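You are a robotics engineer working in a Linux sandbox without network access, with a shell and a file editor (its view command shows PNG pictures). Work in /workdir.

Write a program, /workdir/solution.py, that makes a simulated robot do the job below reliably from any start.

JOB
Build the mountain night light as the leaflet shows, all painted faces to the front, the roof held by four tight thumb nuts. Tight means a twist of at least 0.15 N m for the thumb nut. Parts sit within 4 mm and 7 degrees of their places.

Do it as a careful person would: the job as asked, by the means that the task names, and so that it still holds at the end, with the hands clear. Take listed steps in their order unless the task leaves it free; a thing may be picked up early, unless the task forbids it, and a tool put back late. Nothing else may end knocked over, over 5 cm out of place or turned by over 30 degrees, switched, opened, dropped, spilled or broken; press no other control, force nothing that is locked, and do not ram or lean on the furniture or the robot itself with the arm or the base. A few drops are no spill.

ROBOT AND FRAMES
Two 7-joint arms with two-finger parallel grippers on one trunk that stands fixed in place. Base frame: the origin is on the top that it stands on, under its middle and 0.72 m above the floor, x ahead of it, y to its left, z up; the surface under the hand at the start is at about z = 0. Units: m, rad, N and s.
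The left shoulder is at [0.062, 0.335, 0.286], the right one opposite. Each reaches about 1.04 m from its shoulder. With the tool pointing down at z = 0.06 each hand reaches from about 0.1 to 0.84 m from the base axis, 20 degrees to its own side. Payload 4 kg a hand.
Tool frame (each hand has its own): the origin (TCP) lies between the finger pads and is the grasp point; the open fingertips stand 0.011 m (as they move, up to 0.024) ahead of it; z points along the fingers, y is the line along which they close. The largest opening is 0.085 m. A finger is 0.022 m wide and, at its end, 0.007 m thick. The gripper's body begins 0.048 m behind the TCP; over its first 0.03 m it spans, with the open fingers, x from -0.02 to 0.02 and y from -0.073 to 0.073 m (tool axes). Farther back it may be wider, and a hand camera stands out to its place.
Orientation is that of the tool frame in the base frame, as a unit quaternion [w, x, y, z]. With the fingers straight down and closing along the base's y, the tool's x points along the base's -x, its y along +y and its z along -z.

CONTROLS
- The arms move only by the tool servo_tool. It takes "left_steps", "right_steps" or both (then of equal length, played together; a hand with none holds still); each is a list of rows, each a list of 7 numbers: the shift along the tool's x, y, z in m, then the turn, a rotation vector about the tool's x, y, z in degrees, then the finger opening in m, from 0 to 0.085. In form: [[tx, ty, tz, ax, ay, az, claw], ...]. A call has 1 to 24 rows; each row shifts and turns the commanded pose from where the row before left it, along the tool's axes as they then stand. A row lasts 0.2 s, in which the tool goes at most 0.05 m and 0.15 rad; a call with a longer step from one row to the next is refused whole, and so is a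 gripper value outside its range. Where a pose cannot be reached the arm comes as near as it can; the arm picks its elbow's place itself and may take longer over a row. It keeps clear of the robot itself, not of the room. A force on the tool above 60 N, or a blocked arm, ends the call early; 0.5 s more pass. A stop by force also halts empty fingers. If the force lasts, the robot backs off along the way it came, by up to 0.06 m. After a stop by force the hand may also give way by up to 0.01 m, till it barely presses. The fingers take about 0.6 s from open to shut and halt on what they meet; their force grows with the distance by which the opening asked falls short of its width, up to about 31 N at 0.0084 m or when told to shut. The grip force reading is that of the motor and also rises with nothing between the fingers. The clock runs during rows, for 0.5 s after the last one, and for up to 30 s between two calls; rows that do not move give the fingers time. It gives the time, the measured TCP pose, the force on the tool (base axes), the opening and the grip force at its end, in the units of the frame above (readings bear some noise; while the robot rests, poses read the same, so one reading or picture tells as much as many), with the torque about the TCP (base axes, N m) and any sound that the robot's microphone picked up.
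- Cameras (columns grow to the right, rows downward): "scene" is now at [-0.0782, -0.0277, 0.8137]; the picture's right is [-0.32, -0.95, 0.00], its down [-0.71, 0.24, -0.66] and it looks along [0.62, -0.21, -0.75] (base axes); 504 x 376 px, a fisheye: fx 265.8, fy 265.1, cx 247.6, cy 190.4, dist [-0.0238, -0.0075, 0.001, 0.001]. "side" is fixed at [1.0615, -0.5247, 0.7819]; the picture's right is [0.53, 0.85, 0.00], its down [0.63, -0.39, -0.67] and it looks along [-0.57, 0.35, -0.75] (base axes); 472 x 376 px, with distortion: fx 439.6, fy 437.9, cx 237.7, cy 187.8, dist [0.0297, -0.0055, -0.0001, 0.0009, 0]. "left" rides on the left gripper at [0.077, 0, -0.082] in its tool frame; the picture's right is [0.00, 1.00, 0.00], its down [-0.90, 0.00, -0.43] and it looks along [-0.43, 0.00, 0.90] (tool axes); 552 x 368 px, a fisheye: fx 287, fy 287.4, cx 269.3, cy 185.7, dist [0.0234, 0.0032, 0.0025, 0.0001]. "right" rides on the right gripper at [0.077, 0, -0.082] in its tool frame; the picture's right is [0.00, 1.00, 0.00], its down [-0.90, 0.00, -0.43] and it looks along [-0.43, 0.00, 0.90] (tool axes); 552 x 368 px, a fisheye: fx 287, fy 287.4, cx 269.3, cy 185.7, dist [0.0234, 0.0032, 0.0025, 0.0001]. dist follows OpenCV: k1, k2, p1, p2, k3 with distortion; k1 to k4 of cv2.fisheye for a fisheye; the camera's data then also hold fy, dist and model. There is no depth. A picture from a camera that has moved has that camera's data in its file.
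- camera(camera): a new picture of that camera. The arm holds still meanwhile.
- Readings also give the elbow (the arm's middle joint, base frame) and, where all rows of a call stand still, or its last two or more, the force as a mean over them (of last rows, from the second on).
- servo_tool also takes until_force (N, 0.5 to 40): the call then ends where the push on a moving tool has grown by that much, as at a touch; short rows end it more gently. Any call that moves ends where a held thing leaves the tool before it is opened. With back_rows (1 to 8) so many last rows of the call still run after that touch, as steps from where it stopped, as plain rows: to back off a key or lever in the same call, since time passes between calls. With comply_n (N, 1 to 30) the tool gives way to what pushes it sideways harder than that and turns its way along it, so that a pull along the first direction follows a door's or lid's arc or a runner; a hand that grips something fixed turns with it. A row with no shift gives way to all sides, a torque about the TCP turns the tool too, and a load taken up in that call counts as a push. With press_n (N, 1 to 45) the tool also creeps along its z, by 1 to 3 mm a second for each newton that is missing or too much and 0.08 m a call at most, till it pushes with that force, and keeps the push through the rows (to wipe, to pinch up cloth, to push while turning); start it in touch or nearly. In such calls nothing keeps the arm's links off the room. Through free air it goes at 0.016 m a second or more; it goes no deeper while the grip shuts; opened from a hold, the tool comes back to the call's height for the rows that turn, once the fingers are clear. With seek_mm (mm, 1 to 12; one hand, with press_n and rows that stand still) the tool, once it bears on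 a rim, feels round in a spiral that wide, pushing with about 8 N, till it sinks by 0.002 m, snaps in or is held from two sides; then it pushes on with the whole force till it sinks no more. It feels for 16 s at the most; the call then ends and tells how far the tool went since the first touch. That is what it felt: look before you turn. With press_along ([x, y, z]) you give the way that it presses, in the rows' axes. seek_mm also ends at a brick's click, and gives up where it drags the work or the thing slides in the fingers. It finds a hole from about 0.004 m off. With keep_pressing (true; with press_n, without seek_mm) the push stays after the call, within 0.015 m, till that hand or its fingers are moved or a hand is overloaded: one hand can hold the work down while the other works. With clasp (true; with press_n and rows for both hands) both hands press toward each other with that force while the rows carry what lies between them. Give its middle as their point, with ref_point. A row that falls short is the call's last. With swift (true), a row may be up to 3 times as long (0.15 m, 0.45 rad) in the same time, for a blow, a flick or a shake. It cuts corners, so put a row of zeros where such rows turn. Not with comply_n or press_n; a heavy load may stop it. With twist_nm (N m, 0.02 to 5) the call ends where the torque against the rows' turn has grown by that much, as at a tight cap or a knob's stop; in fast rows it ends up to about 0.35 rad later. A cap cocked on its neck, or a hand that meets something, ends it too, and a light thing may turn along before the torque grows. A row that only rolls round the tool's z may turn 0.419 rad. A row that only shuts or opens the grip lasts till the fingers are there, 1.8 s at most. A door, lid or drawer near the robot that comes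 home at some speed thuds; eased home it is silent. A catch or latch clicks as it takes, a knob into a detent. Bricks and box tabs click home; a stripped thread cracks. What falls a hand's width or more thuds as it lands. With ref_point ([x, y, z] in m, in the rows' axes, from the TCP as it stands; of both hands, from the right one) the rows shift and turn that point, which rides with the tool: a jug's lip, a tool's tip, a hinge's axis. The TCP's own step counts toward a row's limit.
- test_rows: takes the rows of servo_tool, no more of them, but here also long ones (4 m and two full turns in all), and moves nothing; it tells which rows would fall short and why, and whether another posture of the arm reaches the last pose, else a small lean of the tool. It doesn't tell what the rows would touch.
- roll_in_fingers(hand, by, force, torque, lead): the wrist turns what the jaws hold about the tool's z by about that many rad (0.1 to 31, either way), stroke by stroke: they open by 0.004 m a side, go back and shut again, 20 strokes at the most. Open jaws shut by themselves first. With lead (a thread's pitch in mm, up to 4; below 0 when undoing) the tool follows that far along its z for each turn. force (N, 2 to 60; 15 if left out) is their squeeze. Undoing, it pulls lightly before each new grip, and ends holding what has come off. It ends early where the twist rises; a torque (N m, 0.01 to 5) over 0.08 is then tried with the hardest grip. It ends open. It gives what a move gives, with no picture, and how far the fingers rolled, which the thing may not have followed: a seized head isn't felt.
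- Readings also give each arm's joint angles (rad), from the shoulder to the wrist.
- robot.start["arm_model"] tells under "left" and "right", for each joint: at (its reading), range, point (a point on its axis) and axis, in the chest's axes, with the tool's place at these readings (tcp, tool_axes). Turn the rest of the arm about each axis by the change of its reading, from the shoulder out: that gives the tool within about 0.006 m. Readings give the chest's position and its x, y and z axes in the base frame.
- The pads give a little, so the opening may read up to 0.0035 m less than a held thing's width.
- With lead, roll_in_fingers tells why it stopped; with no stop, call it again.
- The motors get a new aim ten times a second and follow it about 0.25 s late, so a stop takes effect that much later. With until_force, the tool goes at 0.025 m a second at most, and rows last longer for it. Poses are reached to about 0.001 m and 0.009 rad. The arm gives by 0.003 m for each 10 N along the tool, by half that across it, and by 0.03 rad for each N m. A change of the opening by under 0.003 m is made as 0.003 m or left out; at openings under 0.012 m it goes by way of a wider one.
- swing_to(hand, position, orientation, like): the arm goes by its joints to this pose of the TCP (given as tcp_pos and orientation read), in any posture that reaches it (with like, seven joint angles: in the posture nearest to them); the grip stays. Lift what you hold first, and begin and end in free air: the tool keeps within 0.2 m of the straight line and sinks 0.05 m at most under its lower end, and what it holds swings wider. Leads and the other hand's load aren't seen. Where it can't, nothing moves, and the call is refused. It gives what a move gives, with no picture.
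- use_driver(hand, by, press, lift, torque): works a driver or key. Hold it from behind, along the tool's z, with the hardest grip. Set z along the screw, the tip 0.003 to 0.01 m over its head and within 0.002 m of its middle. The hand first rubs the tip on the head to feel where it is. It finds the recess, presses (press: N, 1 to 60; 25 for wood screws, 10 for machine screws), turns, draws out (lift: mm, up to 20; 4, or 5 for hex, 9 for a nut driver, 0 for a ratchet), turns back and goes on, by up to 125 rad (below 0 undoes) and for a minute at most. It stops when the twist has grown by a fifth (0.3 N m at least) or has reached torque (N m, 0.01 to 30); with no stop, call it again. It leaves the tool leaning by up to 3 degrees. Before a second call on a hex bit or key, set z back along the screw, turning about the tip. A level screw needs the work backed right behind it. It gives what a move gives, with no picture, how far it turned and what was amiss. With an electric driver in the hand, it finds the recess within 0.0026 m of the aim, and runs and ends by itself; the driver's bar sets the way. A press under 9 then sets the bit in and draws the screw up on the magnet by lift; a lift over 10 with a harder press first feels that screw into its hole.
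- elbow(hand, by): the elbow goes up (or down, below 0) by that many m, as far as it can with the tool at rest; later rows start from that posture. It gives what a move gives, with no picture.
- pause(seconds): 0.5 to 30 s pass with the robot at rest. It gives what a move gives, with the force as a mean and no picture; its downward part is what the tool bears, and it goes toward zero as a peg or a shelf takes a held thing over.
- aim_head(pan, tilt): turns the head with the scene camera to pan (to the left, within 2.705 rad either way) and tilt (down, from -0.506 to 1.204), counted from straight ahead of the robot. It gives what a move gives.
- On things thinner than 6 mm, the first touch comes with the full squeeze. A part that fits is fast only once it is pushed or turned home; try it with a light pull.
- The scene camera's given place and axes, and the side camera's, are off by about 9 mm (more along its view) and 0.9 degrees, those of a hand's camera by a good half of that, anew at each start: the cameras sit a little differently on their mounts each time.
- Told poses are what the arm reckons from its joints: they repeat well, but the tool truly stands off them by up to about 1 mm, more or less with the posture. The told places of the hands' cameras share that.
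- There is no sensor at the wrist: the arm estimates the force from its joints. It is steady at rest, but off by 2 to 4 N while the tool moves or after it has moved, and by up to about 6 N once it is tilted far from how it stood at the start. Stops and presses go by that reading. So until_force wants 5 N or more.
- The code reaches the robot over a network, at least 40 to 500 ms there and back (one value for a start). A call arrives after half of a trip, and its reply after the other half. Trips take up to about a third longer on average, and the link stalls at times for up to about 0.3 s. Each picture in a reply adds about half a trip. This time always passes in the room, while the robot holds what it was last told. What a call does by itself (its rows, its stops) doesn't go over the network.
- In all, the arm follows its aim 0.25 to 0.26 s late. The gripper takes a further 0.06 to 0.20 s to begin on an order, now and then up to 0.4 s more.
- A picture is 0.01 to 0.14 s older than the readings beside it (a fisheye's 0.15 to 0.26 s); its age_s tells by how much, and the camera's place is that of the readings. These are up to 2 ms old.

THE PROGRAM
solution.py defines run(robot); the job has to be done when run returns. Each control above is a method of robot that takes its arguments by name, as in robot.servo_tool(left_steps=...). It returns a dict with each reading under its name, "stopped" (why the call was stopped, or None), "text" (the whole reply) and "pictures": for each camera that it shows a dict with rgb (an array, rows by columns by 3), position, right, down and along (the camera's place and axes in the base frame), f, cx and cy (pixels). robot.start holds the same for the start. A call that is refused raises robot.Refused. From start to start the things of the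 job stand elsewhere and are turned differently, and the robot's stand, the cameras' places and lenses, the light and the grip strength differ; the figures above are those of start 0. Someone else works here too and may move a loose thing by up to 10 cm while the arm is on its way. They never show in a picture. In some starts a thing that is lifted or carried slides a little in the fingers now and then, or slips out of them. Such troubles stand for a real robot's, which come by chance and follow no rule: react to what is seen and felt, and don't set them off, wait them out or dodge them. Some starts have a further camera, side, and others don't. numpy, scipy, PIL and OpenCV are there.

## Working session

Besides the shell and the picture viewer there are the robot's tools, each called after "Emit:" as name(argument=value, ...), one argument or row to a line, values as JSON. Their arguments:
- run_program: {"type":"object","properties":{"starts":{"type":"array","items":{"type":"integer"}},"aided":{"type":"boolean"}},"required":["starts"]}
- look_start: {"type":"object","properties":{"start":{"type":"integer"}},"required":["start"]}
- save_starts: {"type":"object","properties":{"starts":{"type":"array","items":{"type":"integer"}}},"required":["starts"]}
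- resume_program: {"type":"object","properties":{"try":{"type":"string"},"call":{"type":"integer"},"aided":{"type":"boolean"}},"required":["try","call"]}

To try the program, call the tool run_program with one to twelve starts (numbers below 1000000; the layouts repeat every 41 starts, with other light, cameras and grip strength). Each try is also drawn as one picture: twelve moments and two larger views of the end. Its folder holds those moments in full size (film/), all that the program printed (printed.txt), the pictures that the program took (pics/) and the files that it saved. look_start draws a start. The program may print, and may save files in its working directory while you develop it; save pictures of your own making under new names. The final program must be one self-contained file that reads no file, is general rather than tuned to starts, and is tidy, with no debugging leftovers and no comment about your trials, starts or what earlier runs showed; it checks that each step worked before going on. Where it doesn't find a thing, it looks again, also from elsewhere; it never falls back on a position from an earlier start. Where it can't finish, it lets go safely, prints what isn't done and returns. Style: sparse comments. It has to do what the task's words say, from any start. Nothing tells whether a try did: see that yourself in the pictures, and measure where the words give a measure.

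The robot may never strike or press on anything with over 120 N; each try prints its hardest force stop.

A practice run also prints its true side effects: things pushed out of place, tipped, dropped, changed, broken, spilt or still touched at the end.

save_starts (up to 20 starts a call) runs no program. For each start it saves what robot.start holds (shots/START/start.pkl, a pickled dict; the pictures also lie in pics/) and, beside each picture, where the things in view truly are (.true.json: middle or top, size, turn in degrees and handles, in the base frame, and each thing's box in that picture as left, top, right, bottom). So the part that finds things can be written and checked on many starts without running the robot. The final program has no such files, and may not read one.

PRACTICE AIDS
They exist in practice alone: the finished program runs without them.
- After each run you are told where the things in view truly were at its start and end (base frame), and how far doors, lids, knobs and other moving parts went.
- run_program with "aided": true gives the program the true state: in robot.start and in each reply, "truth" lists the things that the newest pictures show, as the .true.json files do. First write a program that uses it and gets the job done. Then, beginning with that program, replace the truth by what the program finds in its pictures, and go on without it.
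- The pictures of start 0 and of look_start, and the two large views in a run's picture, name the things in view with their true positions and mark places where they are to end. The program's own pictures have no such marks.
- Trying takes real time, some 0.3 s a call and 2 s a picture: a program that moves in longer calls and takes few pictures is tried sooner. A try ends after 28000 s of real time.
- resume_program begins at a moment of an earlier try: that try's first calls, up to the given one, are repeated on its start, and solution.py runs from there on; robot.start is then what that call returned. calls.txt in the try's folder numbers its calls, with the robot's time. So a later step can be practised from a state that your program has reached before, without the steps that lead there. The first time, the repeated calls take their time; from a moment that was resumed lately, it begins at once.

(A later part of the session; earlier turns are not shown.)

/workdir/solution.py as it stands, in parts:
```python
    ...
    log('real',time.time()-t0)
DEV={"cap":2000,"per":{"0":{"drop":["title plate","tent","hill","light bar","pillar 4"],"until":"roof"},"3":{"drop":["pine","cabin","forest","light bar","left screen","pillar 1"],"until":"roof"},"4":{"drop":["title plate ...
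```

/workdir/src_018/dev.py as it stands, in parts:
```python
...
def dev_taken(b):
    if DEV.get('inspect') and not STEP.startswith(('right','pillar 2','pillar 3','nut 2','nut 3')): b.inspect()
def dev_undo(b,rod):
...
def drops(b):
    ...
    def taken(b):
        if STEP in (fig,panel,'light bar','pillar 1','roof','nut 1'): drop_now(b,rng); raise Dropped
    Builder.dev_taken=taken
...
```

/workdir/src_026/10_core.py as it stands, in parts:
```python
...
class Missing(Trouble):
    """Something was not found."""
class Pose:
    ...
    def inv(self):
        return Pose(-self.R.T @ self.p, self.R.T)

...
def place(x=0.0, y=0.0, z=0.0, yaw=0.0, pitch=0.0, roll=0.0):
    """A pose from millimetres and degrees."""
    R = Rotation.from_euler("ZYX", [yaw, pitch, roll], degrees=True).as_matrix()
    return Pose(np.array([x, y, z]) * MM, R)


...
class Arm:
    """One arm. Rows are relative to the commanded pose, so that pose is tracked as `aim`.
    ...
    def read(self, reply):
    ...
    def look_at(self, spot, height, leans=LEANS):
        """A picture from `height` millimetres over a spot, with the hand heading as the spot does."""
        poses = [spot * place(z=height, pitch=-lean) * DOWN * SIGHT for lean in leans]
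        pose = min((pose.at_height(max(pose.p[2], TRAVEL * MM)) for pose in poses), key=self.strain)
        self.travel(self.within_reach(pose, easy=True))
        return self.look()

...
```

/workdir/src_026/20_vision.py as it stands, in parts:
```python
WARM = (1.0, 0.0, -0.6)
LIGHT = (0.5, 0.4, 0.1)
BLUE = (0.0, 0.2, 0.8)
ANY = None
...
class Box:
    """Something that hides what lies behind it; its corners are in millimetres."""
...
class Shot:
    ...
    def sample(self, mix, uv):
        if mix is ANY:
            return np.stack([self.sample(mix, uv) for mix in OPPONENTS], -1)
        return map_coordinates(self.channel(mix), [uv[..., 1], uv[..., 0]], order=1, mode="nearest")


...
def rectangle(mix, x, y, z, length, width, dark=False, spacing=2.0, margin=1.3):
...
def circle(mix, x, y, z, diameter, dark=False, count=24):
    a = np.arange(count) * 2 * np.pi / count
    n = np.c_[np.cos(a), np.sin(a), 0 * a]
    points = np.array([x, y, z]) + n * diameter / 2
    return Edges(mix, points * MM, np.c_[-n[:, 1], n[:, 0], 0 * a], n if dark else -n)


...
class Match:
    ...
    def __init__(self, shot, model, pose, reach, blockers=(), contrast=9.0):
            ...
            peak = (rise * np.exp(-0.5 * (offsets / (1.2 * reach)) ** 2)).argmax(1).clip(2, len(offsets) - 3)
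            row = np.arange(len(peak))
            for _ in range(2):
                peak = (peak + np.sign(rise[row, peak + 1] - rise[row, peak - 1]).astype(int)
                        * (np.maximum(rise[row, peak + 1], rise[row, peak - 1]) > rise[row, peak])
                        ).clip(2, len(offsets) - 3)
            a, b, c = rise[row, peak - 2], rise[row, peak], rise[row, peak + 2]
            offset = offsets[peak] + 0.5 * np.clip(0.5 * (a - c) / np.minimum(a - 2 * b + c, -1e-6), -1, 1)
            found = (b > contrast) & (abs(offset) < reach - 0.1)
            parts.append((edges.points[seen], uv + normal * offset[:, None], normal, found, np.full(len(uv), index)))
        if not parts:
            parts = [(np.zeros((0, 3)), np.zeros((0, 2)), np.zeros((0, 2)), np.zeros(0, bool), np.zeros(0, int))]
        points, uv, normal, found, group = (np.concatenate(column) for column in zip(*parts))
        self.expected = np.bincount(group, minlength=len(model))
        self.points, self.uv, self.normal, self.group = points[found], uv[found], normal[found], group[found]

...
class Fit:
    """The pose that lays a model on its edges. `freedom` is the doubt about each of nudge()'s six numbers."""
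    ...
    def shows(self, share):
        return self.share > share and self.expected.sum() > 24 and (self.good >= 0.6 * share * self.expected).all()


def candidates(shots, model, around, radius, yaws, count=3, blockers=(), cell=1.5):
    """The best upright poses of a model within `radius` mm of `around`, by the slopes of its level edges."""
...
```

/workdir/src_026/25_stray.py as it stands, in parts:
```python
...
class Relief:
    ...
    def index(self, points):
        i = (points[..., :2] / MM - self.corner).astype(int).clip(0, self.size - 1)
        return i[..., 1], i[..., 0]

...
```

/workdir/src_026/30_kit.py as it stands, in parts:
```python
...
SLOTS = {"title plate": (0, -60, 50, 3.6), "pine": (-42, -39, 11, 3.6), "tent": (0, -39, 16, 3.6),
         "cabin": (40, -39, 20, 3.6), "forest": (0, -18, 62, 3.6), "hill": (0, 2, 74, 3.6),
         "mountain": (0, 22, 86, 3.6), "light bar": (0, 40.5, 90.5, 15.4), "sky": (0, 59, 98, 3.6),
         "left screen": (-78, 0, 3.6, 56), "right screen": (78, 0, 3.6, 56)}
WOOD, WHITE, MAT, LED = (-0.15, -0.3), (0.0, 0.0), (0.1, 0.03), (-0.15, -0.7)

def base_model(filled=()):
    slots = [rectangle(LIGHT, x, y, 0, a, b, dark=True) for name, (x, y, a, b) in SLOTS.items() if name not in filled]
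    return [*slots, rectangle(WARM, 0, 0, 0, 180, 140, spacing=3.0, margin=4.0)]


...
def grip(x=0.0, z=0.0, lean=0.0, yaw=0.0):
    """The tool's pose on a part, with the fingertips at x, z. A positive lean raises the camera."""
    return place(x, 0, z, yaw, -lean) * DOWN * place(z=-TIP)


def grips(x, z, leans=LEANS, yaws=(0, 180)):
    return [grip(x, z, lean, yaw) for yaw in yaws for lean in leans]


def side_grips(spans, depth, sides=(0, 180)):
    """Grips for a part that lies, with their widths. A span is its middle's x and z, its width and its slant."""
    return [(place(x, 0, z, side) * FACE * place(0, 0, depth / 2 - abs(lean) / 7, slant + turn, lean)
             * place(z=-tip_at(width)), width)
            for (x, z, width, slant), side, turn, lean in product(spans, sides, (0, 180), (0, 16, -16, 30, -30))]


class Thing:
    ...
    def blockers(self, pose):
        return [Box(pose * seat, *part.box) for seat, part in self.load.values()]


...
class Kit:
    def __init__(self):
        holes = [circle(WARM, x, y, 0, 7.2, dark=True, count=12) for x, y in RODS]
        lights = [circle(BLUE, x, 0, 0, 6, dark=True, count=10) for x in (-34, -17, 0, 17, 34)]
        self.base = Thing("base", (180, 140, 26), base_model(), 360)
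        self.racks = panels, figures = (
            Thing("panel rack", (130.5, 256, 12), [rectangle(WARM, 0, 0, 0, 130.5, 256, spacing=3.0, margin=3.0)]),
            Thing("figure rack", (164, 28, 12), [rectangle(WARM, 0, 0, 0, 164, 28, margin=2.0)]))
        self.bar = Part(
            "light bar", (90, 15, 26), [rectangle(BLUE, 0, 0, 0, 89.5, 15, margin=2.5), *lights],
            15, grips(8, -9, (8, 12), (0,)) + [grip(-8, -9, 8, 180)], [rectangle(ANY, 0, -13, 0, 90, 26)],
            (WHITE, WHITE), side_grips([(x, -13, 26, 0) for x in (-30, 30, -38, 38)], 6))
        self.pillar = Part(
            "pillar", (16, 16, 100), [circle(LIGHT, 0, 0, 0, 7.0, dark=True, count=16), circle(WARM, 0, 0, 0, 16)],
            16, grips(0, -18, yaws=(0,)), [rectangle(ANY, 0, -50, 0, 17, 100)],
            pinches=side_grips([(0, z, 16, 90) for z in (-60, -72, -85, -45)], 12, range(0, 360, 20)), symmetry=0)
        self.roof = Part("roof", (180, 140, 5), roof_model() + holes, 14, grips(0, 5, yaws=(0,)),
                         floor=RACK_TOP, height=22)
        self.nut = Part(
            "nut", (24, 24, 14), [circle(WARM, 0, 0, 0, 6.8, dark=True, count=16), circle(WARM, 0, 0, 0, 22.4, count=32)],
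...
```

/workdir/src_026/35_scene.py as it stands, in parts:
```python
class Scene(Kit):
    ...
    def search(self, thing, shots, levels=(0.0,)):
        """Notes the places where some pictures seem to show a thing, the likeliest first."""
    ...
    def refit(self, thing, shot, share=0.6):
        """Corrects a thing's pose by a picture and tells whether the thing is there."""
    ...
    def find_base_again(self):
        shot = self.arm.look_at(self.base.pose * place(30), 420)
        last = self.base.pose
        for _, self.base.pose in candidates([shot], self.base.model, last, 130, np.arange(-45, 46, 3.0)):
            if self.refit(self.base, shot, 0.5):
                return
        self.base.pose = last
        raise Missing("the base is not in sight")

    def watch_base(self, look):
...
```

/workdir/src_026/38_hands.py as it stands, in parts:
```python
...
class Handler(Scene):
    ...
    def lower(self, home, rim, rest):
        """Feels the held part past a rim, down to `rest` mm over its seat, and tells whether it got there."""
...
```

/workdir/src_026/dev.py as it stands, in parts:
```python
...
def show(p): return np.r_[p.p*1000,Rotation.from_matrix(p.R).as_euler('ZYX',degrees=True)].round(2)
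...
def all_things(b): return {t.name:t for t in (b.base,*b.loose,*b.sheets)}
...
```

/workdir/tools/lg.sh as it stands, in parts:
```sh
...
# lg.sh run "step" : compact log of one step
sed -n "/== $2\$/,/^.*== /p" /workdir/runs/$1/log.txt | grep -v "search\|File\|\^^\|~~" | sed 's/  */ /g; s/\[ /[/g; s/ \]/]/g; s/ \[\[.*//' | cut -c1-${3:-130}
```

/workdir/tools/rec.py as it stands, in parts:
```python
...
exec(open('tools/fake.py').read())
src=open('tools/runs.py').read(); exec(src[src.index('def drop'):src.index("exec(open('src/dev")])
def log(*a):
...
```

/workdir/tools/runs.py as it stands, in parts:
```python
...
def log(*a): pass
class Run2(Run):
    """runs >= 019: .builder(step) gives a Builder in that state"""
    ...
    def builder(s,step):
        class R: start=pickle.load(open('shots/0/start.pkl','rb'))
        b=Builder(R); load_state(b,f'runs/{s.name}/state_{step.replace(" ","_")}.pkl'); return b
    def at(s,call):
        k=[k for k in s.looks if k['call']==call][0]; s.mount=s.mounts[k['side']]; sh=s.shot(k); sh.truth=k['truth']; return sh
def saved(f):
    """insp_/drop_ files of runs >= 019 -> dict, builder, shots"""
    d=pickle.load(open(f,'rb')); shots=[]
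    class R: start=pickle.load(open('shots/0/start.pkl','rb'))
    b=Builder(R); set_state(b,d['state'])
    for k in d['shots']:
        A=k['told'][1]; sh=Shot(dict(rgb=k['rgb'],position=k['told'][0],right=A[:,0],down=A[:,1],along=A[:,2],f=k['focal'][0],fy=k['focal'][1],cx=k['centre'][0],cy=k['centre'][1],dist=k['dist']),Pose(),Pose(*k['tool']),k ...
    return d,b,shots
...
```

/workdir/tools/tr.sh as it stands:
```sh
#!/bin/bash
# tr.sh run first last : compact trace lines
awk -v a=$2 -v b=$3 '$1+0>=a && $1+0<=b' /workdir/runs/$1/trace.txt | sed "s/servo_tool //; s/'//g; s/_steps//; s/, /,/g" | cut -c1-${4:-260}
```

View /workdir/view/d.png

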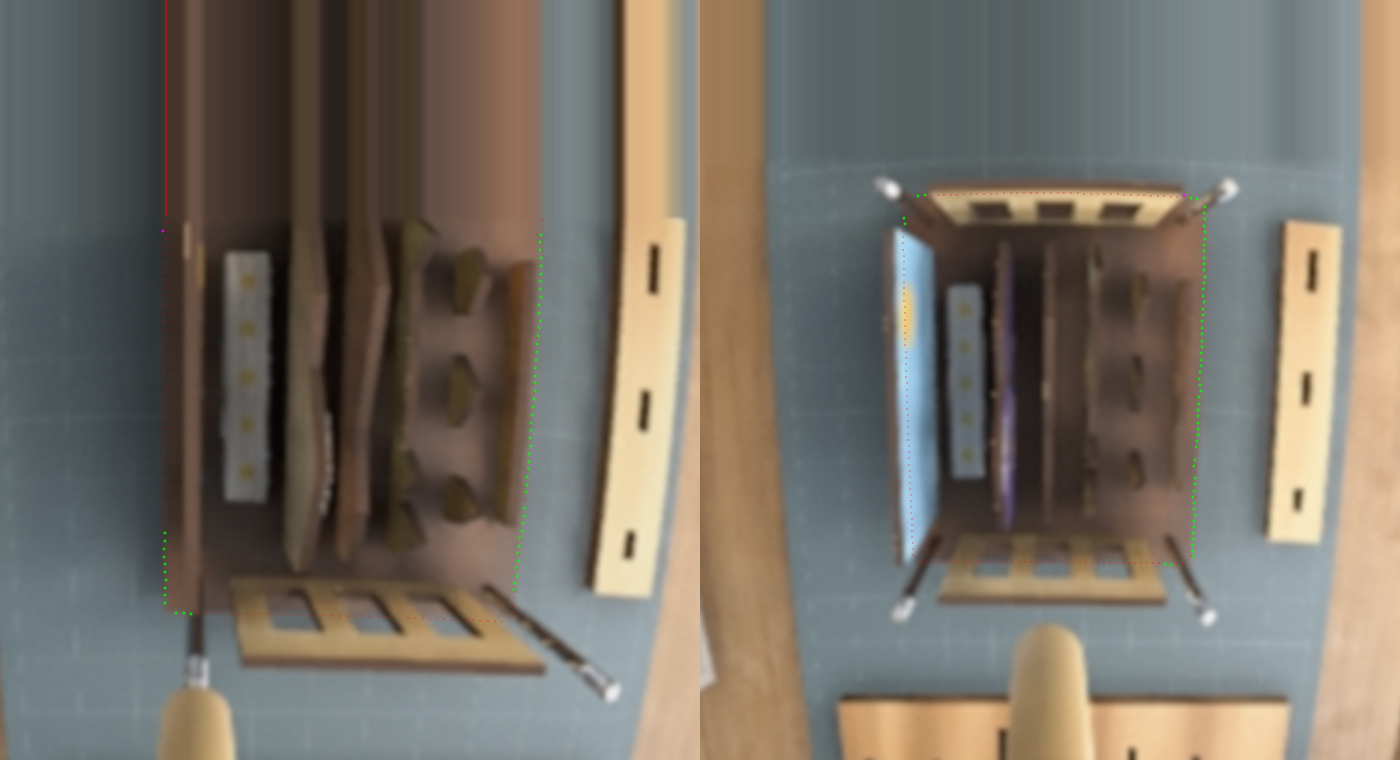

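```bash
cd /workdir && python3 - <<'E'
p='src/20_vision.py'; s=open(p).read()
s=s.replace('''            found = (b > contrast) & (abs(offset) < reach - 0.1)
''','''            found = (b > contrast * np.clip(shot.sample(LIGHT, uv) / 140, 0.4, 1)) & (abs(offset) < reach - 0.1)
''')
open(p,'w').write(s)
p='src/30_kit.py'; s=open(p).read()
s=s.replace('''def base_model(filled=()):
    slots = [rectangle(LIGHT, x, y, 0, a, b, dark=True) for name, (x, y, a, b) in SLOTS.items() if name not in filled]
    return [*slots, rectangle(WARM, 0, 0, 0, 180, 140, spacing=3.0, margin=4.0)]
''','''def bar_model(y=0.0, z=0.0):
    lights = [circle(BLUE, x, y, z, 6, dark=True, count=10) for x in (-34, -17, 0, 17, 34)]
    return [rectangle(BLUE, 0, y, z, 89.5, 15, margin=2.5), *lights]


def base_model(filled=()):
    slots = [rectangle(LIGHT, x, y, 0, a, b, dark=True) for name, (x, y, a, b) in SLOTS.items() if name not in filled]
    bar = bar_model(SLOTS["light bar"][1], 14.1) if "light bar" in filled else []
    return [*slots, *bar, rectangle(WARM, 0, 0, 0, 180, 140, spacing=3.0, margin=4.0)]
''')
s=s.replace('''        lights = [circle(BLUE, x, 0, 0, 6, dark=True, count=10) for x in (-34, -17, 0, 17, 34)]
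''','')
s=s.replace('''            "light bar", (90, 15, 26), [rectangle(BLUE, 0, 0, 0, 89.5, 15, margin=2.5), *lights],
            15, grips(8, -9, (8, 12), (0,)) + [grip(-8, -9, 8, 180)], [rectangle(ANY, 0, -13, 0, 90, 26)],
            (WHITE, WHITE), side_grips(''','''            "light bar", (90, 15, 26), bar_model(), 15, grips(8, -9, (8, 12), (0,)) + [grip(-8, -9, 8, 180)],
            [rectangle(ANY, 0, -13, 0, 90, 26)], (WHITE, WHITE),
            side_grips(''')
open(p,'w').write(s)
p='src/35_scene.py'; s=open(p).read()
s=s.replace('''        last = self.base.pose
        for _, self.base.pose in candidates([shot], self.base.model, last, 130, np.arange(-45, 46, 3.0)):
            if self.refit(self.base, shot, 0.5):
                return
        self.base.pose = last
        raise Missing("the base is not in sight")
''','''        guesses = [pose for _, pose in candidates([shot], base.model, base.pose, 130, np.arange(-45, 46, 3.0), 5)]
        fit = max((Fit([shot], base.model, guess, (3, 3, 0, 0, 0, 2), base.blockers(guess))
                   for guess in (base.pose, *guesses)), key=lambda fit: fit.good.sum() * fit.shows(0.6))
        log("  again", show(base.pose.inv() * fit.pose), fit.share, fit.good, fit.expected)
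        if not fit.shows(0.6):
            raise Missing("the base is not in sight")
        base.pose = fit.pose
''').replace('''        shot = self.arm.look_at(self.base.pose * place(30), 420)
''','''        base = self.base
        shot = self.arm.look_at(base.pose * place(30, 30), 420)
''')
open(p,'w').write(s)
E
cat > /tmp/v.py <<'E'
exec(open('tools/runs.py').read())
for s in (60,9,2,8,14):
    r=Run2(f'026_start{s}'); L=open(f'runs/026_start{s}/log.txt').read(); out=[]
    for step in ('sky','left screen','right screen','right screen+1','pillar 1','pillar 2','pillar 3','pillar 4','roof'):
        m=re.search(r'== +'+re.escape(step)+r'\n(.*?)==',L,re.S)
        if not m: continue
        b=r.builder(step)
        for c,old in re.findall(r'\[(\d+) \d+s\]   refit base (.*)',m[1])[:1]:
            sh=r.at(int(c)); B=b.base
            f=Fit([sh],B.model,B.pose,(2,2,.3,0,0,1),B.blockers(B.pose)); g=Fit([sh],B.model[-1:],B.pose,(2,2,.3,0,0,1),B.blockers(B.pose))
            out.append(f"{step[:1]+step[-2:]} {f.share:.2f}({f.expected.sum()}) {show(B.pose.inv()*f.pose)[:2].round(1)}|{g.share:.2f}{show(B.pose.inv()*g.pose)[:2].round(1)}")
    print(s,re.sub(' +',' ','; '.join(out)))
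r=Run2('026_start60'); log=print
for off in ((0,0,0),(60,40,10),(-30,-70,-20)):
    b=r.builder('pillar 1'); t=b.base.pose; b.base.pose=t*place(off[0],off[1],0,off[2]); Arm.look_at=lambda *a: r.at(462); b.find_base_again(); print(show(t.inv()*b.base.pose))
E
python3 /tmp/v.py
```

```text
60 sky 0.74(408) [-0.2 -0.7]|0.94[-0.1 -0.7]; len 0.85(324) [ 0.8 -0.5]|0.97[ 0.8 -0.5]; ren 0.80(289) [0.2 0.9]|0.93[0.1 1. ]; r+1 0.77(228) [ 0. -0.1]|0.93[0.2 0. ]; p 1 0.96(244) [-0. -1.3]|0.94[-0.9 -1.4]
9 sky 0.71(508) [-0.4 -0.4]|0.94[-0.3 -0.3]; len 0.84(269) [ 0.8 -0.4]|0.95[ 0.7 -0.4]; ren 0.74(288) [0.2 0.6]|0.76[0. 0.4]; p 1 0.87(214) [ 0.3 -0.1]|0.94[ 1.9 -0.9]; p 2 0.51(172) [-0.8 1. ]|0.63[-0.8 1.3]; p 3 0.98(95) [-0.1 -0.9]|0.95[ 0.1 -0.8]; p 4 0.68(138) [-0.1 0.4]|0.57[-0. 0.3]; rof 0.95(153) [ 0.3 -0.1]|0.90[-0. -0.6]
2 sky 0.73(376) [0.2 0.5]|0.69[0.3 0.6]; len 0.82(226) [-0.1 -0.3]|0.93[ 0.3 -0.2]; ren 0.66(179) [ 1.1 -0. ]|0.80[0.8 0. ]; p 1 0.94(249) [ 0. -0.4]|0.93[ 0.5 -0.3]; p 2 0.57(163) [0.6 0.2]|0.63[0.7 0.4]; p 3 0.87(98) [-0.6 -0.4]|0.80[-0.2 0.2]; p 4 0.65(107) [0.5 0. ]|0.66[0.4 0.1]; rof 0.93(154) [-0.3 -0.4]|0.87[-0. 0.1]
8 sky 0.77(474) [-0.3 1.1]|0.96[-0.3 1.2]; len 0.74(224) [-0.2 -0. ]|0.89[-0.2 -0.2]; ren 0.62(178) [-0.4 -1. ]|0.80[-0.4 -1. ]; p 1 0.92(211) [0.2 1.5]|0.99[1.1 1.4]; p 2 0.65(296) [-0.6 -0.7]|0.65[-0.3 -0.2]; p 3 0.96(56) [0.1 0.3]|0.96[0.1 0.3]; p 4 0.63(105) [-1.2 -1. ]|0.62[-1.2 -1. ]; rof 0.97(96) [0.4 0.6]|0.96[0. 0.9]
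14 sky 0.84(412) [-0.4 -0.7]|0.72[-0.3 -0.3]; len 0.86(268) [ 0.9 -1.2]|0.78[ 0.8 -1.1]; ren 0.81(288) [0.2 0.9]|0.87[0.2 1. ]; p 1 0.92(248) [-1.2 -1. ]|0.95[-2. -1.]; p 2 0.72(240) [1.6 1. ]|0.64[1.8 1.3]; p 3 0.93(56) [-0.2 -1.4]|0.93[-0.2 -1.4]; p 4 0.89(93) [1.2 1. ]|0.89[1.2 1.2]; rof 0.96(152) [-1.2 -0.8]|0.90[ 0. -0.7]
  again [ 0.65 -1.4   0.    0.06  0.    0.  ] 0.9457013574660633 [91 10 10 10  9 10 69] [94 10 10 10 10 10 77]
[ 0.65 -1.4   0.    0.06  0.    0.  ]
  again [-65.62 -30.48   0.    -9.92   0.     0.  ] 0.9366515837104072 [91 10 10 10  9 10 67] [94 10 10 10 10 10 77]
[ 0.67 -1.41  0.    0.08  0.    0.  ]
  again [ 5.36 74.94  0.   20.07  0.    0.  ] 0.9369369369369369 [91 10 10 10  9 10 68] [94 10 10 10 10 10 78]
[ 0.67 -1.41  0.    0.07  0.    0.  ]
```

```bash
cd /workdir && python3 - <<'E'
s=open('/tmp/v.py').read()
s=s.replace("B=b.base\n","B=b.base; part=all_things(b).get(step.split('+')[0].rstrip(' 1234'))\n            if step!='roof': sh.blockers.append(Box(sh.tool*part.holds[0].inv(),*part.box))\n")
open('/tmp/v.py','w').write(s[:s.index("r=Run2('026_start60'); log=print")])
E
python3 /tmp/v.py
```

```text
60 sky 0.98(259) [-0.2 -0.8]|0.96[-0.1 -0.8]; len 0.96(248) [ 0.9 -0.6]|0.97[ 0.8 -0.6]; ren 0.96(217) [0.2 0.9]|0.95[0. 1.]; r+1 0.96(253) [ 0.2 -0.3]|0.94[0.1 0. ]; p 1 0.96(244) [-0. -1.3]|0.94[-0.9 -1.4]
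9 sky 0.99(263) [-0.4 -0.3]|0.98[-0.3 -0.3]; len 0.97(305) [ 0.6 -0.4]|0.99[ 0.7 -0.4]; ren 0.95(210) [0.1 0.6]|0.92[-0. 0.4]; p 1 0.87(214) [ 0.3 -0.1]|0.94[ 1.9 -0.9]; p 2 0.95(128) [-0.9 1.4]|0.93[-0.9 1.4]; p 3 0.98(95) [-0.1 -0.9]|0.95[ 0.1 -0.8]; p 4 0.96(84) [-0. 0.5]|0.94[0. 0.4]; rof 0.95(153) [ 0.3 -0.1]|0.90[-0. -0.6]
2 sky 0.99(224) [0.2 0.2]|0.96[0.3 0.3]; len 0.97(169) [ 0.2 -0.2]|0.96[ 0.3 -0.3]; ren 0.89(96) [0.6 0. ]|0.89[ 0.7 -0. ]; p 1 0.94(249) [ 0. -0.4]|0.93[ 0.5 -0.3]; p 2 0.94(78) [0.6 0.3]|0.95[0.7 0.3]; p 3 0.87(98) [-0.6 -0.4]|0.80[-0.2 0.2]; p 4 0.95(63) [0.5 0.2]|0.97[0.5 0.3]; rof 0.93(154) [-0.3 -0.4]|0.87[-0. 0.1]
8 sky 0.99(188) [-0.3 1. ]|0.98[-0.2 1. ]; len 0.91(153) [-0.2 -0. ]|0.89[-0.2 -0.1]; ren 0.84(118) [-0.4 -0.9]|0.82[-0.4 -1. ]; p 1 0.92(211) [0.2 1.5]|0.99[1.1 1.4]; p 2 0.95(189) [-0.6 -0.6]|0.93[-0.5 -0.7]; p 3 0.96(56) [0.1 0.3]|0.96[0.1 0.3]; p 4 0.98(64) [-1.2 -1. ]|0.98[-1.2 -1. ]; rof 0.97(96) [0.4 0.6]|0.96[0. 0.9]
14 sky 0.97(328) [-0.4 0.4]|0.95[-0.4 0.5]; len 0.89(322) [ 0.7 -1.3]|0.95[ 0.8 -1.1]; ren 0.95(229) [0.1 0.9]|0.92[0.2 1. ]; p 1 0.92(248) [-1.2 -1. ]|0.95[-2. -1.]; p 2 0.90(153) [1.6 1.2]|0.96[1.9 1.3]; p 3 0.93(56) [-0.2 -1.4]|0.93[-0.2 -1.4]; p 4 0.90(84) [1.2 1. ]|0.90[1.2 1.1]; rof 0.96(152) [-1.2 -0.8]|0.90[ 0. -0.7]
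```

```bash
cd /workdir
for s in 0 3 4; do echo "--- $s"; grep "==\|TROUBLE\|FAILED\|fallen\|standing\|pick up\|shove\|pinch\|in hand\|dropped at" runs/026_start$s/log.txt | grep -v "==  \|on purpose" | sed 's/  */ /g; s/\[ /[/g; s/ \]/]/g; s/ [0-9]*s\]/]/; s/\(\.[0-9]\)[0-9]\([] ]\)\(.*\)/\1\2\3/2g' | cut -c1-80 > /tmp/l$s.txt; wc -l /tmp/l$s.txt; done; sed -n '/== title/,/== pine/p' /tmp/l0.txt | head -30; sed -n '/== tent/,$p' /tmp/l0.txt
```

```text
--- 0
46 /tmp/l0.txt
--- 3
88 /tmp/l3.txt
--- 4
91 /tmp/l4.txt
[53] == title plate
[65] dropped at row 0
[91] standing 0.28 [-0. -0.84 -0.06 0. 0. 8.]
[91] standing 0.15 [0. 0.1 -0. 0. 0. -1.]
[91] fallen 0.36 [-238.18 -117.72 -2.96 -179.81 -0.98 22.43] 2137
[112] standing 0.32 [0. -0.94 -0.07 0. 0. 9.]
[130] in hand [0.25 1.47] 0.76 [-3.14 11.01 0.59] 0.78 403
[237] in hand [0.32 1.6] 0.75 [0. -0.08 -0.15] 0.81 405
[237] TROUBLE it does not go in
[351] in hand [0.3 1.48] 0.77 [-0.06 -0.85 0.86] 0.8 417
[351] TROUBLE it does not go in
[468] in hand [0.23 1.45] 0.76 [-0.25 1.96 -4.65] 0.76 396
[468] TROUBLE it does not go in
[590] in hand [0.45 1.16] 0.8 [-0.07 -0.24 -0.4] 0.65 398
[590] TROUBLE it does not go in
[700] in hand [0.12 1.3] 0.72 [-0.03 0.26 -0.67] 0.78 396
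[700] TROUBLE it does not go in
[814] in hand [0.27 1.22] 0.76 [-0.1 -0.02 -0.24] 0.7 396
[814] TROUBLE it does not go in
[924] in hand [0.18 1.56] 0.71 [-0.04 -0.07 -0.25] 0.8 397
[924] TROUBLE it does not go in
[927] FAILED it does not go in
[932] == pine
[954] == tent
[964] TROUBLE it slipped out of the fingers
[990] standing 0.42 [0. -0.31 -0.01 0. 0. 3.]
[1008] in hand [0.26 1.65] 0.82 [1.13 -2.24 -0.56] 0.74 145
[1020] == cabin
[1041] == forest
[1063] == hill
[1075] dropped at row 1
[1101] standing 0.33 [0. -0.37 -0.01 0. 0. 3.5]
[1120] in hand [0.21 1.65] 0.79 [-6.75 11.04 0.24] 0.76 632
[1132] == mountain
[1153] == light bar
[1164] dropped at row 1
[1233] TROUBLE it does not go in
[1265] == sky
[1286] == left screen
[1307] == right screen
[1328] == pillar 1
[1347] == pillar 2
[1366] == pillar 3
[1385] == pillar 4
[1396] dropped at row 0
```

```bash
cd /workdir && cat > tools/ll.sh <<'E'
#!/bin/bash
# ll.sh run first last [width]: compact log lines by call number
awk -v a=$2 -v b=$3 '{n=substr($1,2)+0} n>=a && n<=b' /workdir/runs/$1/log.txt | grep -v "search\|File\|\^^\|~~" | sed 's/  */ /g; s/\[ /[/g; s/ \]/]/g; s/ [0-9]*s\]/]/' | cut -c1-${4:-90}
E
chmod +x tools/ll.sh; tools/ll.sh 026_start0 112 165; tools/ll.sh 026_start0 237 262; echo; tools/ll.sh 026_start0 1164 1190; tools/ll.sh 026_start0 1225 1265;  sed -n '/== pine/,$p' /tmp/l3.txt | grep -v "standing 0.[01]"
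```

```text
[112] standing 0.32 [0. -0.94 -0.07 0. 0. 9.]
[112] chose [-12.53 -0. 29.18 180. -13. 180.] 0.45
[117] gripped [-0.63 -0.05 0.24 0.32 -0.26 -0.06] 4.0 27.4 [-0.1 -1.6 1.2]
[130] in hand [0.25 1.47] 0.76 [-3.14 11.01 0.59] 0.78 403
[133] refit base [1. 0.44 0.13 0.04] 0.99 622
[137] refit base [0.13 0.28 -0.26 0.02] 0.98 493
[140] entry (0, 0) 5 [-0.52 -0.17 7.82] [0.4 -1.4 1.2]
[142] entry (0, 0) 8 [-0.4 0.13 7.92] [0.5 -1.6 0.9]
[144] entry (0, 0) 10 [0.07 -0.49 7.72] [0.5 -2. 0.4]
[148] entry (0, 0) 5 [-0.11 0.02 7.92] [0.2 -2.8 1.8]
[150] entry (0, 0) 8 [0.1 0.11 7.72] [0.6 -3.5 1.3]
[152] entry (0, 0) 10 [0.2 0.2 7.92] [0.2 -3.3 1.3]
[156] entry (-0.6, 0) 5 [-0.41 0.03 7.82] [-0.2 -3. 2.1]
[158] entry (-0.6, 0) 8 [-0.82 -0.16 7.92] [-0.5 -3.1 2.6]
[160] entry (-0.6, 0) 10 [-0.61 -0.06 8.12] [0.9 -3.1 1.8]
[164] entry (0.6, 0) 5 [0.18 -0.2 8.02] [0.7 -1.6 2.8]
[237] in hand [0.32 1.6] 0.75 [0. -0.08 -0.15] 0.81 405
[237] TROUBLE it does not go in
[240] == title plate+2
[243] refit base [0.31 -1.2 0.01 -0.06] 1.0 632
[247] refit base [-0.05 0.14 0.17 0.02] 0.99 494
[250] entry (0, 0) 5 [-0.1 0.14 7.71] [0.8 -1. 2.1]
[252] entry (0, 0) 8 [-0.11 -0.06 7.91] [1.3 -1.1 1.7]
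[254] entry (0, 0) 10 [0.21 0.33 7.71] [0.9 -1.1 1.3]
[258] entry (0, 0) 5 [0.3 0.13 7.81] [-0.5 -1.7 2.7]
[260] entry (0, 0) 8 [0.21 0.23 7.81] [-0.4 -0.8 2.4]
[262] entry (0, 0) 10 [0.09 -0.07 7.81] [-0.7 -0.4 1.7]

[1164] dropped at row 1
[1164] TROUBLE dropped on purpose
[1167] == light bar+1
[1170] refit light bar [-2.22 3.51 -0.1 -0.32] 1.0 144
[1170] chose [4.62 0. 15.06 0. -8. 180.] 0.0
[1175] gripped [-0.25 0.57 -0.58 0.02 0.04 0.2] 15.1 30.8 [-0.2 -1.7 0.8]
[1179] refit base [0.43 -0. -0.16 0.03] 0.99 456
[1183] refit base [-0.08 0.11 0.04 0.02] 0.92 226
[1186] entry (0, 0) 5 [0.81 0.65 4.7] [0.1 -3.4 1.4]
[1189] entry (0, 0) 5 [1.01 0.64 5.1] [0.8 -2.8 0.3]
[1227] entry (0, -1.2) 5 [0.77 -0.45 5.4] [-1.2 -2.2 0.4]
[1233] TROUBLE it does not go in
[1236] == light bar+2
[1239] refit light bar [1.17 -1.09 -0.12 -0.06] 1.0 144
[1239] chose [4.62 0. 15.06 0. -8. 180.] 0.0
[1244] gripped [0.03 0.06 0.45 -0.05 0.26 -0.15] 15.1 30.4 [1.2 -0.7 -1.1]
[1248] refit base [0.24 0.14 -0.21 -0.01] 0.99 437
[1252] refit base [-0.36 -0.14 0.03 0.06] 0.92 228
[1255] entry (0, 0) 5 [1.06 1.66 4.34] [0.4 -2.7 0.5]
[1258] entry (0, 0) 5 [0.57 -0.63 0.84] [1.7 -3.6 0.8]
[1265] bar [-0.52 -0.56 0.46 -0.36 -1.22 0.] 1.0
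[1265] == sky
[72] == pine
[83] dropped at row 0
[110] standing 0.22 [-0. -0.21 -0. 0. 0. 2.]
[110] fallen 0.44 [-231.79 -90.37 2.3 104.19 67.1 105.29] 1330
[131] fallen 0.43 [167.13 -158.44 -17.61 -145.08 -72.13 145.26] 1489
[152] fallen 0.38 [-127.85 -155.79 -25.95 -87.05 49.97 96.88] 1226
[173] fallen 0.42 [-19.01 146.59 -25.13 93.55 70.68 96.77] 2978
[194] fallen 0.48 [238.8 55.18 20.2 -113.81 -50.09 109.61] 2181
[194] pick up 16 60.44 left False [-0. 23.59 -25.3 90. -60. 0.] 11 [649.55 228. 
[198] pinch 1.84 [-3.2 1.3 0.9]
[201] TROUBLE the fingers did not close on it
[228] fallen 0.49 [201.36 52.38 0.01 61.37 54.01 64.48] 1855
[228] pick up 34 62.29 left False [0. 23.93 -6.22 -90. -74. 180.] 11 [579.52 274
[228] shove left 100 60 90 0
[235] TROUBLE the hand cannot get at it
[262] fallen 0.44 [248.82 139.84 -3.77 -117.58 58.57 62.54] 2087
[283] fallen 0.43 [247.76 142.36 -4.87 -129.3 67.03 49.16] 1535
[304] standing 0.2 [-0. -0.94 -0.07 0. 0. 9.]
[304] fallen 0.44 [-234.4 -93.75 4.97 47.57 -74.63 143.72] 1819
[325] fallen 0.43 [-241.49 -89.81 11.66 136.21 63.62 136.91] 1834
[346] fallen 0.43 [-68.79 147.35 -24.7 93.9 69.5 98.19] 3113
[367] fallen 0.48 [222.96 146.64 -3. 68.85 42.33 71.84] 2072
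[367] pick up 26 60.23 right False [-0. 23.59 -25.3 90. -60. 0.] 11 [536.91 259.
[370] TROUBLE stopped in row 11 (right hand): the arm was blocked (hand on somet
[399] fallen 0.5 [216.18 137.83 -10.48 124.7 -45.2 55.57] 4247
[399] pick up 34 113.58 left True [2.54 0. 42.17 0. 6. 180.] 4.0 [593.94 279.04 
[400] TROUBLE a pose is out of reach
[404] TROUBLE a pose is out of reach
[431] fallen 0.49 [211.84 140.04 -5.47 127.45 -62. 55.12] 2903
[431] pick up 40 105.0 right False [18.8 0. -0.8 -180. 90. 0.] 4.0 [556.4 249.6 
[437] TROUBLE a pose is out of reach
[442] TROUBLE a pose is out of reach
[445] FAILED a pose is out of reach
[445] == tent
[468] == cabin
[479] dropped at row 1
[506] standing 0.27 [0. -0.42 -0.01 -0. 0. 4.]
[506] fallen 0.33 [-57.99 -211.17 -17.4 142.43 -74.01 -141.45] 1270
[527] standing 0.23 [0. 0. 0. 0. 0. 0.]
[527] fallen 0.36 [-195.25 -91.77 -0.3 -158.46 63.94 10.04] 1779
[548] fallen 0.34 [-242.78 -88.46 10.79 -58.42 -79.42 57.79] 1330
[569] fallen 0.32 [11.43 149.22 -14.4 -30.66 72.35 151.69] 3129
[590] standing 0.34 [0. -0.21 -0. 0. 0. 2.]
[608] in hand [0.16 0.76] 0.74 [2.15 11.89 0.91] 0.94 130
[620] == forest
[631] dropped at row 0
[658] standing 0.38 [-0. -0.05 -0. -0. 0. 0.5]
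[676] in hand [0.34 0.88] 0.85 [0.68 10.88 0.05] 0.66 661
[783] in hand [0.5 1.21] 0.8 [-0.06 0.02 -0.14] 0.65 665
[783] TROUBLE it does not go in
[898] in hand [0.65 1.25] 0.76 [0.12 -0.06 -0.14] 0.71 662
[898] TROUBLE it does not go in
[1028] in hand [0.18 0.75] 0.69 [-0.24 2.56 -4.72] 0.7 671
[1028] TROUBLE it does not go in
```

```bash
cd /workdir
for s in 11 19 7 10; do grep "==\|TROUBLE\|FAILED\|fallen\|standing\|pick up\|shove\|pinch\|in hand\|dropped at" runs/026_start$s/log.txt | grep -v "==  \|on purpose" | sed 's/  */ /g; s/\[ /[/g; s/ \]/]/g; s/ [0-9]*s\]/]/' | cut -c1-80 > /tmp/l$s.txt; done; f(){ grep -v "standing 0.[01]\|dropped at" | sed -E 's/(-?[0-9]{2,})\.[0-9]*/\1/g' | cut -c1-64; }; cat /tmp/l4.txt | f | head -70
```

```text
[0] == survey
[53] == title plate
[91] fallen 0.43 [-240 -161 -26 178 -0.87 -106] 1998
[112] fallen 0.39 [172 -163 -12 -179 0.32 157] 997
[133] fallen 0.47 [-241 -161 -27 178 0.02 -108] 1643
[133] TROUBLE the hand cannot get at it
[159] standing 0.2 [0. -0.47 -0.02 0. 0. 4.5]
[159] fallen 0.39 [-175 151 -11 0.11 -0.18 163] 950
[180] fallen 0.47 [-241 -162 -27 178 -0.6 -105] 1941
[180] pick up 6 66 right False [-19 -23 2. 164 0. 90] 27 [274 -3
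[180] shove left 20 345 90 0
[185] TROUBLE a pose is out of reach
[192] TROUBLE a pose is out of reach
[219] fallen 0.37 [-111 150 -11 -0.56 -0.48 169] 1714
[240] fallen 0.47 [-240 -161 -26 178 -0.57 -107] 2416
[240] pick up 4 96 right False [-19 -23 2. 164 0. 90] 27 [239 -3
[240] shove left 20 180 90 0
[248] TROUBLE the hand cannot get at it
[277] fallen 0.5 [-248 -168 -32 4.39 -0.01 89] 2115
[277] pick up 6 50 left False [-39 22 8. 0. 0. 90] 16 [192 -332 
[285] pinch -1.72 [1.2 1. 5.8]
[296] pinch 0.84 [0.3 -2. 1.5]
[314] in hand [0.97 0.43] 0.69 [0.49 -2.53 0.42] 0.86 441
[326] == pine
[363] standing 0.4 [-0. 0.16 -0. 0. 0. -1.5]
[381] in hand [0.54 0.15] 0.76 [4.32 12 10] 0.51 120
[444] in hand [0.99 0.19] 0.62 [0.35 -0.16 -0.96] 0.52 120
[444] TROUBLE it does not go in
[519] in hand [0.94 0.4] 0.6 [-0.57 0.09 2.08] 0.52 128
[519] TROUBLE it does not go in
[588] in hand [1.13 0.23] 0.66 [0.09 -0.04 -1.15] 0.57 122
[588] TROUBLE it does not go in
[657] in hand [1.02 0.06] 0.68 [-0.13 0.15 2.27] 0.46 130
[657] TROUBLE it does not go in
[723] in hand [1.31 0.21] 0.64 [0.13 0.49 -0.98] 0.47 126
[723] TROUBLE it does not go in
[789] in hand [1.3 -0.08] 0.63 [-0.52 0.04 -0.59] 0.45 114
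[789] TROUBLE it does not go in
[860] in hand [1.18 0.08] 0.59 [-0.1 0.7 -0.5] 0.47 125
[860] TROUBLE it does not go in
[863] FAILED it does not go in
[864] == tent
[932] in hand [1.22 0.26] 0.6 [-0.2 0.27 -0.35] 0.5 115
[932] TROUBLE it does not go in
[1022] == cabin
[1025] TROUBLE the hand cannot get at it
[1051] standing 0.59 [0. 0. 0. 0. 0. 0.]
[1051] TROUBLE the hand cannot get at it
[1077] standing 0.5 [0. -0.05 -0. -0. 0. 0.5]
[1077] TROUBLE the hand cannot get at it
[1103] standing 0.43 [0. -0.63 -0.03 0. 0. 6.]
[1103] TROUBLE the hand cannot get at it
[1129] standing 0.37 [0. -0.58 -0.03 0. 0. 5.5]
[1129] TROUBLE the hand cannot get at it
[1155] standing 0.32 [0. -0.78 -0.05 0. 0. 7.5]
[1155] TROUBLE the hand cannot get at it
[1181] standing 0.23 [0. -0.84 -0.06 0. 0. 8.]
[1181] fallen 0.36 [-155 167 -18 164 86 -19] 1245
[1202] standing 0.22 [0. -0.78 -0.05 0. 0. 7.5]
[1202] fallen 0.33 [-237 -57 5.61 23 77 27] 2277
[1223] standing 0.61 [0. -0.05 -0. -0. 0. 0.5]
[1223] TROUBLE the hand cannot get at it
[1249] standing 0.47 [0. -0.1 -0. 0. 0. 1.]
[1249] TROUBLE the hand cannot get at it
[1252] FAILED the hand cannot get at it
[1252] == forest
[1274] == hill
[1296] == mountain
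[1333] fallen 0.31 [-234 -17 -12 1.91 0.37 90] 3217
```

```bash
cd /workdir && cat > tools/moves.py <<'E'
"""sudden moves of things in truth traces: moves.py 026"""
import sys,glob,numpy as np
for f in sorted(g for r in sys.argv[1:] for g in glob.glob(f'runs/{r}_start*/trace.txt')):
    last={}; out=[]
    for l in open(f):
        if l[0]!=' ': n=l.split()[:2]; continue
        for t in eval(l[10:]):
            if t[0] in('night light base','night light roof','light bar','cabin figure','sky panel') or 'rack' in t[0]:
                p=np.array(t[1])
                if t[0] in last:
                    q,y,m=last[t[0]]; d=(p-q)*1000
                    if 12<np.hypot(*d[:2])<125 and abs(d[2])<1.5 and (p[2]<.04 or 'base' in t[0] or abs(p[2]-.063)<.002): out.append(f"{t[0][-10:]} {d[:2].round()} {t[2]-y} calls {m[0]}-{n[0]} t {m[1]}-{n[1]}")
                last[t[0]]=p,t[2],n
    if out: print(f[5:-10],out[:3])
E
python3 tools/moves.py 006 008 009 013 015 016 019 026; grep "refit base" runs/026_start4/log.txt | sed 's/  */ /g; s/\[ /[/g; s/ \]/]/g' | awk -F'[][]' '{split($4,a," "); if (a[1]^2+a[2]^2>4) print}' | head
```

```text
008_start10 ['light base [-7. 33.] -31.0 calls 247-253 t 386.6-431.8', 'light bar [ 3. 24.] -38.0 calls 247-253 t 386.6-431.8']
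008_start37 ['light base [-6. 16.] -5.0 calls 242-246 t 353.6-378.0', 'light base [-39. -38.] -19.0 calls 309-315 t 816.3-856.1']
013_start5 ['light base [-18.  -1.] -15.0 calls 540-566 t 977.9-1028.5']
019_start4 ['light bar [9. 8.] -9.0 calls 280-315 t 430.2-556.7', 'light base [ 13. -19.] 0.0 calls 321-330 t 561.0-581.5', 'light bar [ 13. -19.] -1.0 calls 321-330 t 561.0-581.5']
026_start4 ['light base [ 10. -17.] -10.0 calls 733-782 t 1167.0-1227.9']
026_start60 ['light base [  2. -12.] 3.0 calls 613-635 t 1314.5-1401.0']
[450 816s] refit base [-1.76 -3.41 -0.28 -2.09] 0.97 775
[525 909s] refit base [-0.25 -3.54 -0.02 -1.36] 0.98 775
[663 1081s] refit base [-1.55 -1.64 -0.17 1.98] 0.98 775
[729 1163s] refit base [-6.17 2.91 -0.24 5.66] 0.99 761
[867 1331s] refit base [-1.75 -1.93 -0.41 1.61] 0.99 707
[1265 1887s] refit base [-0.19 -2.14 -0.22 -0.29] 0.99 412
```

```bash
cd /workdir && f(){ grep -v "standing 0.[01]\|dropped at" | sed -E 's/(-?[0-9]{2,})\.[0-9]*/\1/g' | cut -c1-64; }; for s in 11 19 7 10; do echo "--- $s"; cat /tmp/l$s.txt | f | awk '/==/{h=$0; c=0; next} {if(h){print h; h=""} if (c++<9) print}'; done
```

```text
--- 11
[93] == tent
[131] standing 0.29 [0. -0.37 -0.01 0. 0. 3.5]
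[149] in hand [-0.11 0.29] 0.7 [-3.68 11 -0.88] 0.97 95
[185] == forest
[223] standing 0.21 [0. -0.94 -0.07 0. 0. 9.]
[223] fallen 0.72 [-250 -74 -4.94 -2.21 2.38 -37] 1249
[223] pick up 4 77 right False [32 -23 2. -164 0. 90] 27 [413 -1
[223] shove left 75 0 90 0
[229] TROUBLE the hand cannot get at it
[257] standing 0.24 [-0. -0.94 -0.07 -0. 0. 9.]
[257] fallen 0.67 [-238 -75 -6.25 0.17 0.08 -48] 1146
[257] pick up 2 74 right False [38 -23 2. -150 0. 90] 27 [410 -1
[257] shove left 55 0 90 0
[436] == hill
[445] TROUBLE the fingers met something
[472] standing 0.7 [0. 0.84 -0.06 -0. 0. -8.]
[490] in hand [0.15 -0.07] 0.75 [0.8 -0.56 0.04] 0.93 640
[594] == right screen
[632] standing 0.45 [-0. 0.05 -0. 0. 0. -0.5]
[650] in hand [0.2 0.16] 0.73 [-0.67 -0.66 0.05] 0.84 1562
[748] == pillar 4
[784] fallen 0.5 [169 -63 -15 0.46 -23 -89] 2690
[784] pick up 14 55 right False [6.35 -17 -85 -70 -90 0.] 16 [67
[790] pinch 2.67 [-1.6 0.5 1.5]
[801] pinch 1.64 [4.1 -0.8 0.7]
--- 19
[120] == cabin
[157] standing 0.31 [0. 0. 0. 0. 0. 0.]
[175] in hand [0.58 1.13] 0.61 [-2.53 11 0.13] 0.83 112
[231] == mountain
[268] fallen 0.3 [-240 -20 -11 0.7 0.64 90] 2331
[289] fallen 0.23 [128 -156 -10 1.26 -4.23 4.04] 1181
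[310] fallen 0.31 [-240 -20 -12 0.28 0.03 90] 2480
[331] fallen 0.28 [-45 150 -16 -179 -0.36 19] 3488
[352] fallen 0.24 [269 -156 -14 0.72 -1.98 2.2] 2043
[352] TROUBLE the mountain is not in sight
[378] fallen 0.24 [259 -156 -15 -0.74 0.34 -0.2] 1832
[399] fallen 0.3 [-241 -20 -11 0.64 0.74 90] 2408
[420] fallen 0.24 [104 -157 -13 -3.01 4.36 6.] 1261
[536] == left screen
[574] fallen 0.53 [-241 69 -11 -179 0.06 -87] 2848
[574] pick up 58 33 left False [39 -22 32 -90 -90 0.] 10 [166 -1
[581] pinch 1.64 [-0.7 -2.2 1.2]
[592] pinch 1.18 [0.4 0.1 -1.4]
[610] in hand [0.55 0.7] 0.69 [-0.38 -3.61 0.06] 0.92 1574
--- 7
[51] == title plate
[89] fallen 0.38 [-234 -112 -0.43 -176 -8.73 21] 1308
[110] fallen 0.37 [47 -163 -14 179 -0.48 155] 1690
[131] standing 0.23 [-0. -0.52 -0.02 0. 0. 5.]
[131] standing 0.23 [0. -0.42 -0.01 -0. 0. 4.]
[131] fallen 0.36 [-232 -142 -18 179 -0.49 -134] 1416
[152] fallen 0.41 [39 154 -14 0.09 0.87 154] 3677
[173] fallen 0.39 [203 51 21 179 -1.48 139] 1489
[173] TROUBLE the title plate is not in sight
[200] fallen 0.37 [234 56 2.76 -179 5.79 31] 1831
[350] == cabin
[388] standing 0.25 [0. -0.31 -0.01 0. 0. 3.]
[388] fallen 0.35 [227 -160 -12 -151 -58 151] 855
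[409] standing 0.28 [0. -0.47 -0.02 0. 0. 4.5]
[427] in hand [-0.2 1.42] 0.86 [0.72 10 0.07] 0.87 127
[481] == mountain
[519] fallen 0.45 [-231 -31 -11 -4.91 -0.03 87] 2090
[540] fallen 0.23 [75 -164 -22 0.06 1.75 61] 1524
[561] fallen 0.43 [-231 -30 -11 -5.04 -0.26 87] 2045
[582] fallen 0.27 [18 150 -17 179 -0.06 18] 3655
[603] fallen 0.25 [274 -158 -17 -0.6 0.22 4.71] 1339
[603] TROUBLE the mountain is not in sight
[630] fallen 0.23 [207 145 -15 -179 -2.41 -11] 2040
[651] fallen 0.42 [-231 -30 -11 -4.88 -0.38 86] 1937
[672] fallen 0.26 [89 -160 -16 -0.08 -0.9 16] 1619
[738] == light bar
[788] fallen 0.62 [-4.71 156 8.77 178 1.56 -20] 3886
[788] pick up 6 38 left True [-4.62 -0. 15 180 -8. 180] 15 [374 
[792] pinch 1.48 [1.9 0.6 1.8]
[795] TROUBLE the fingers did not close on it
[831] fallen 0.52 [-3.02 147 -15 -2.88 0.13 87] 4149
[831] pick up 76 47 right False [-50 22 -13 30 0. 90] 26 [332 84
[837] pinch 1.79 [-1.5 -0.1 -0.6]
[840] TROUBLE the fingers did not close on it
[847] TROUBLE a pose is out of reach
--- 10
[77] == pine
[115] fallen 0.66 [-87 -121 -11 174 -69 -171] 1584
[115] pick up 19 52 left False [18 0. -0.8 -180 90 0.] 4.0 [444 
[122] pinch 0.86 [-0.9 0.2 2.]
[133] pinch 2.1 [0.2 -1. 0.8]
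[151] in hand [0.75 -0.41] 0.67 [1.57 -1.03 -0.94] 0.94 132
[207] == forest
[245] standing 0.42 [0. -0.52 -0.02 0. 0. 5.]
[263] in hand [0.27 -0.61] 0.71 [3.07 11 -0.71] 0.7 695
[385] in hand [0.32 -0.16] 0.69 [-0.06 3.43 -7.09] 0.71 715
[385] TROUBLE it does not go in
[505] in hand [-0.12 -0.3] 0.7 [-0.39 3.06 -5.28] 0.69 708
[505] TROUBLE it does not go in
[622] in hand [-0.2 -0.33] 0.67 [-0.23 2.08 -3.97] 0.65 709
[622] TROUBLE it does not go in
[739] in hand [-0.2 -0.73] 0.69 [0.1 1.78 -3.14] 0.67 705
```

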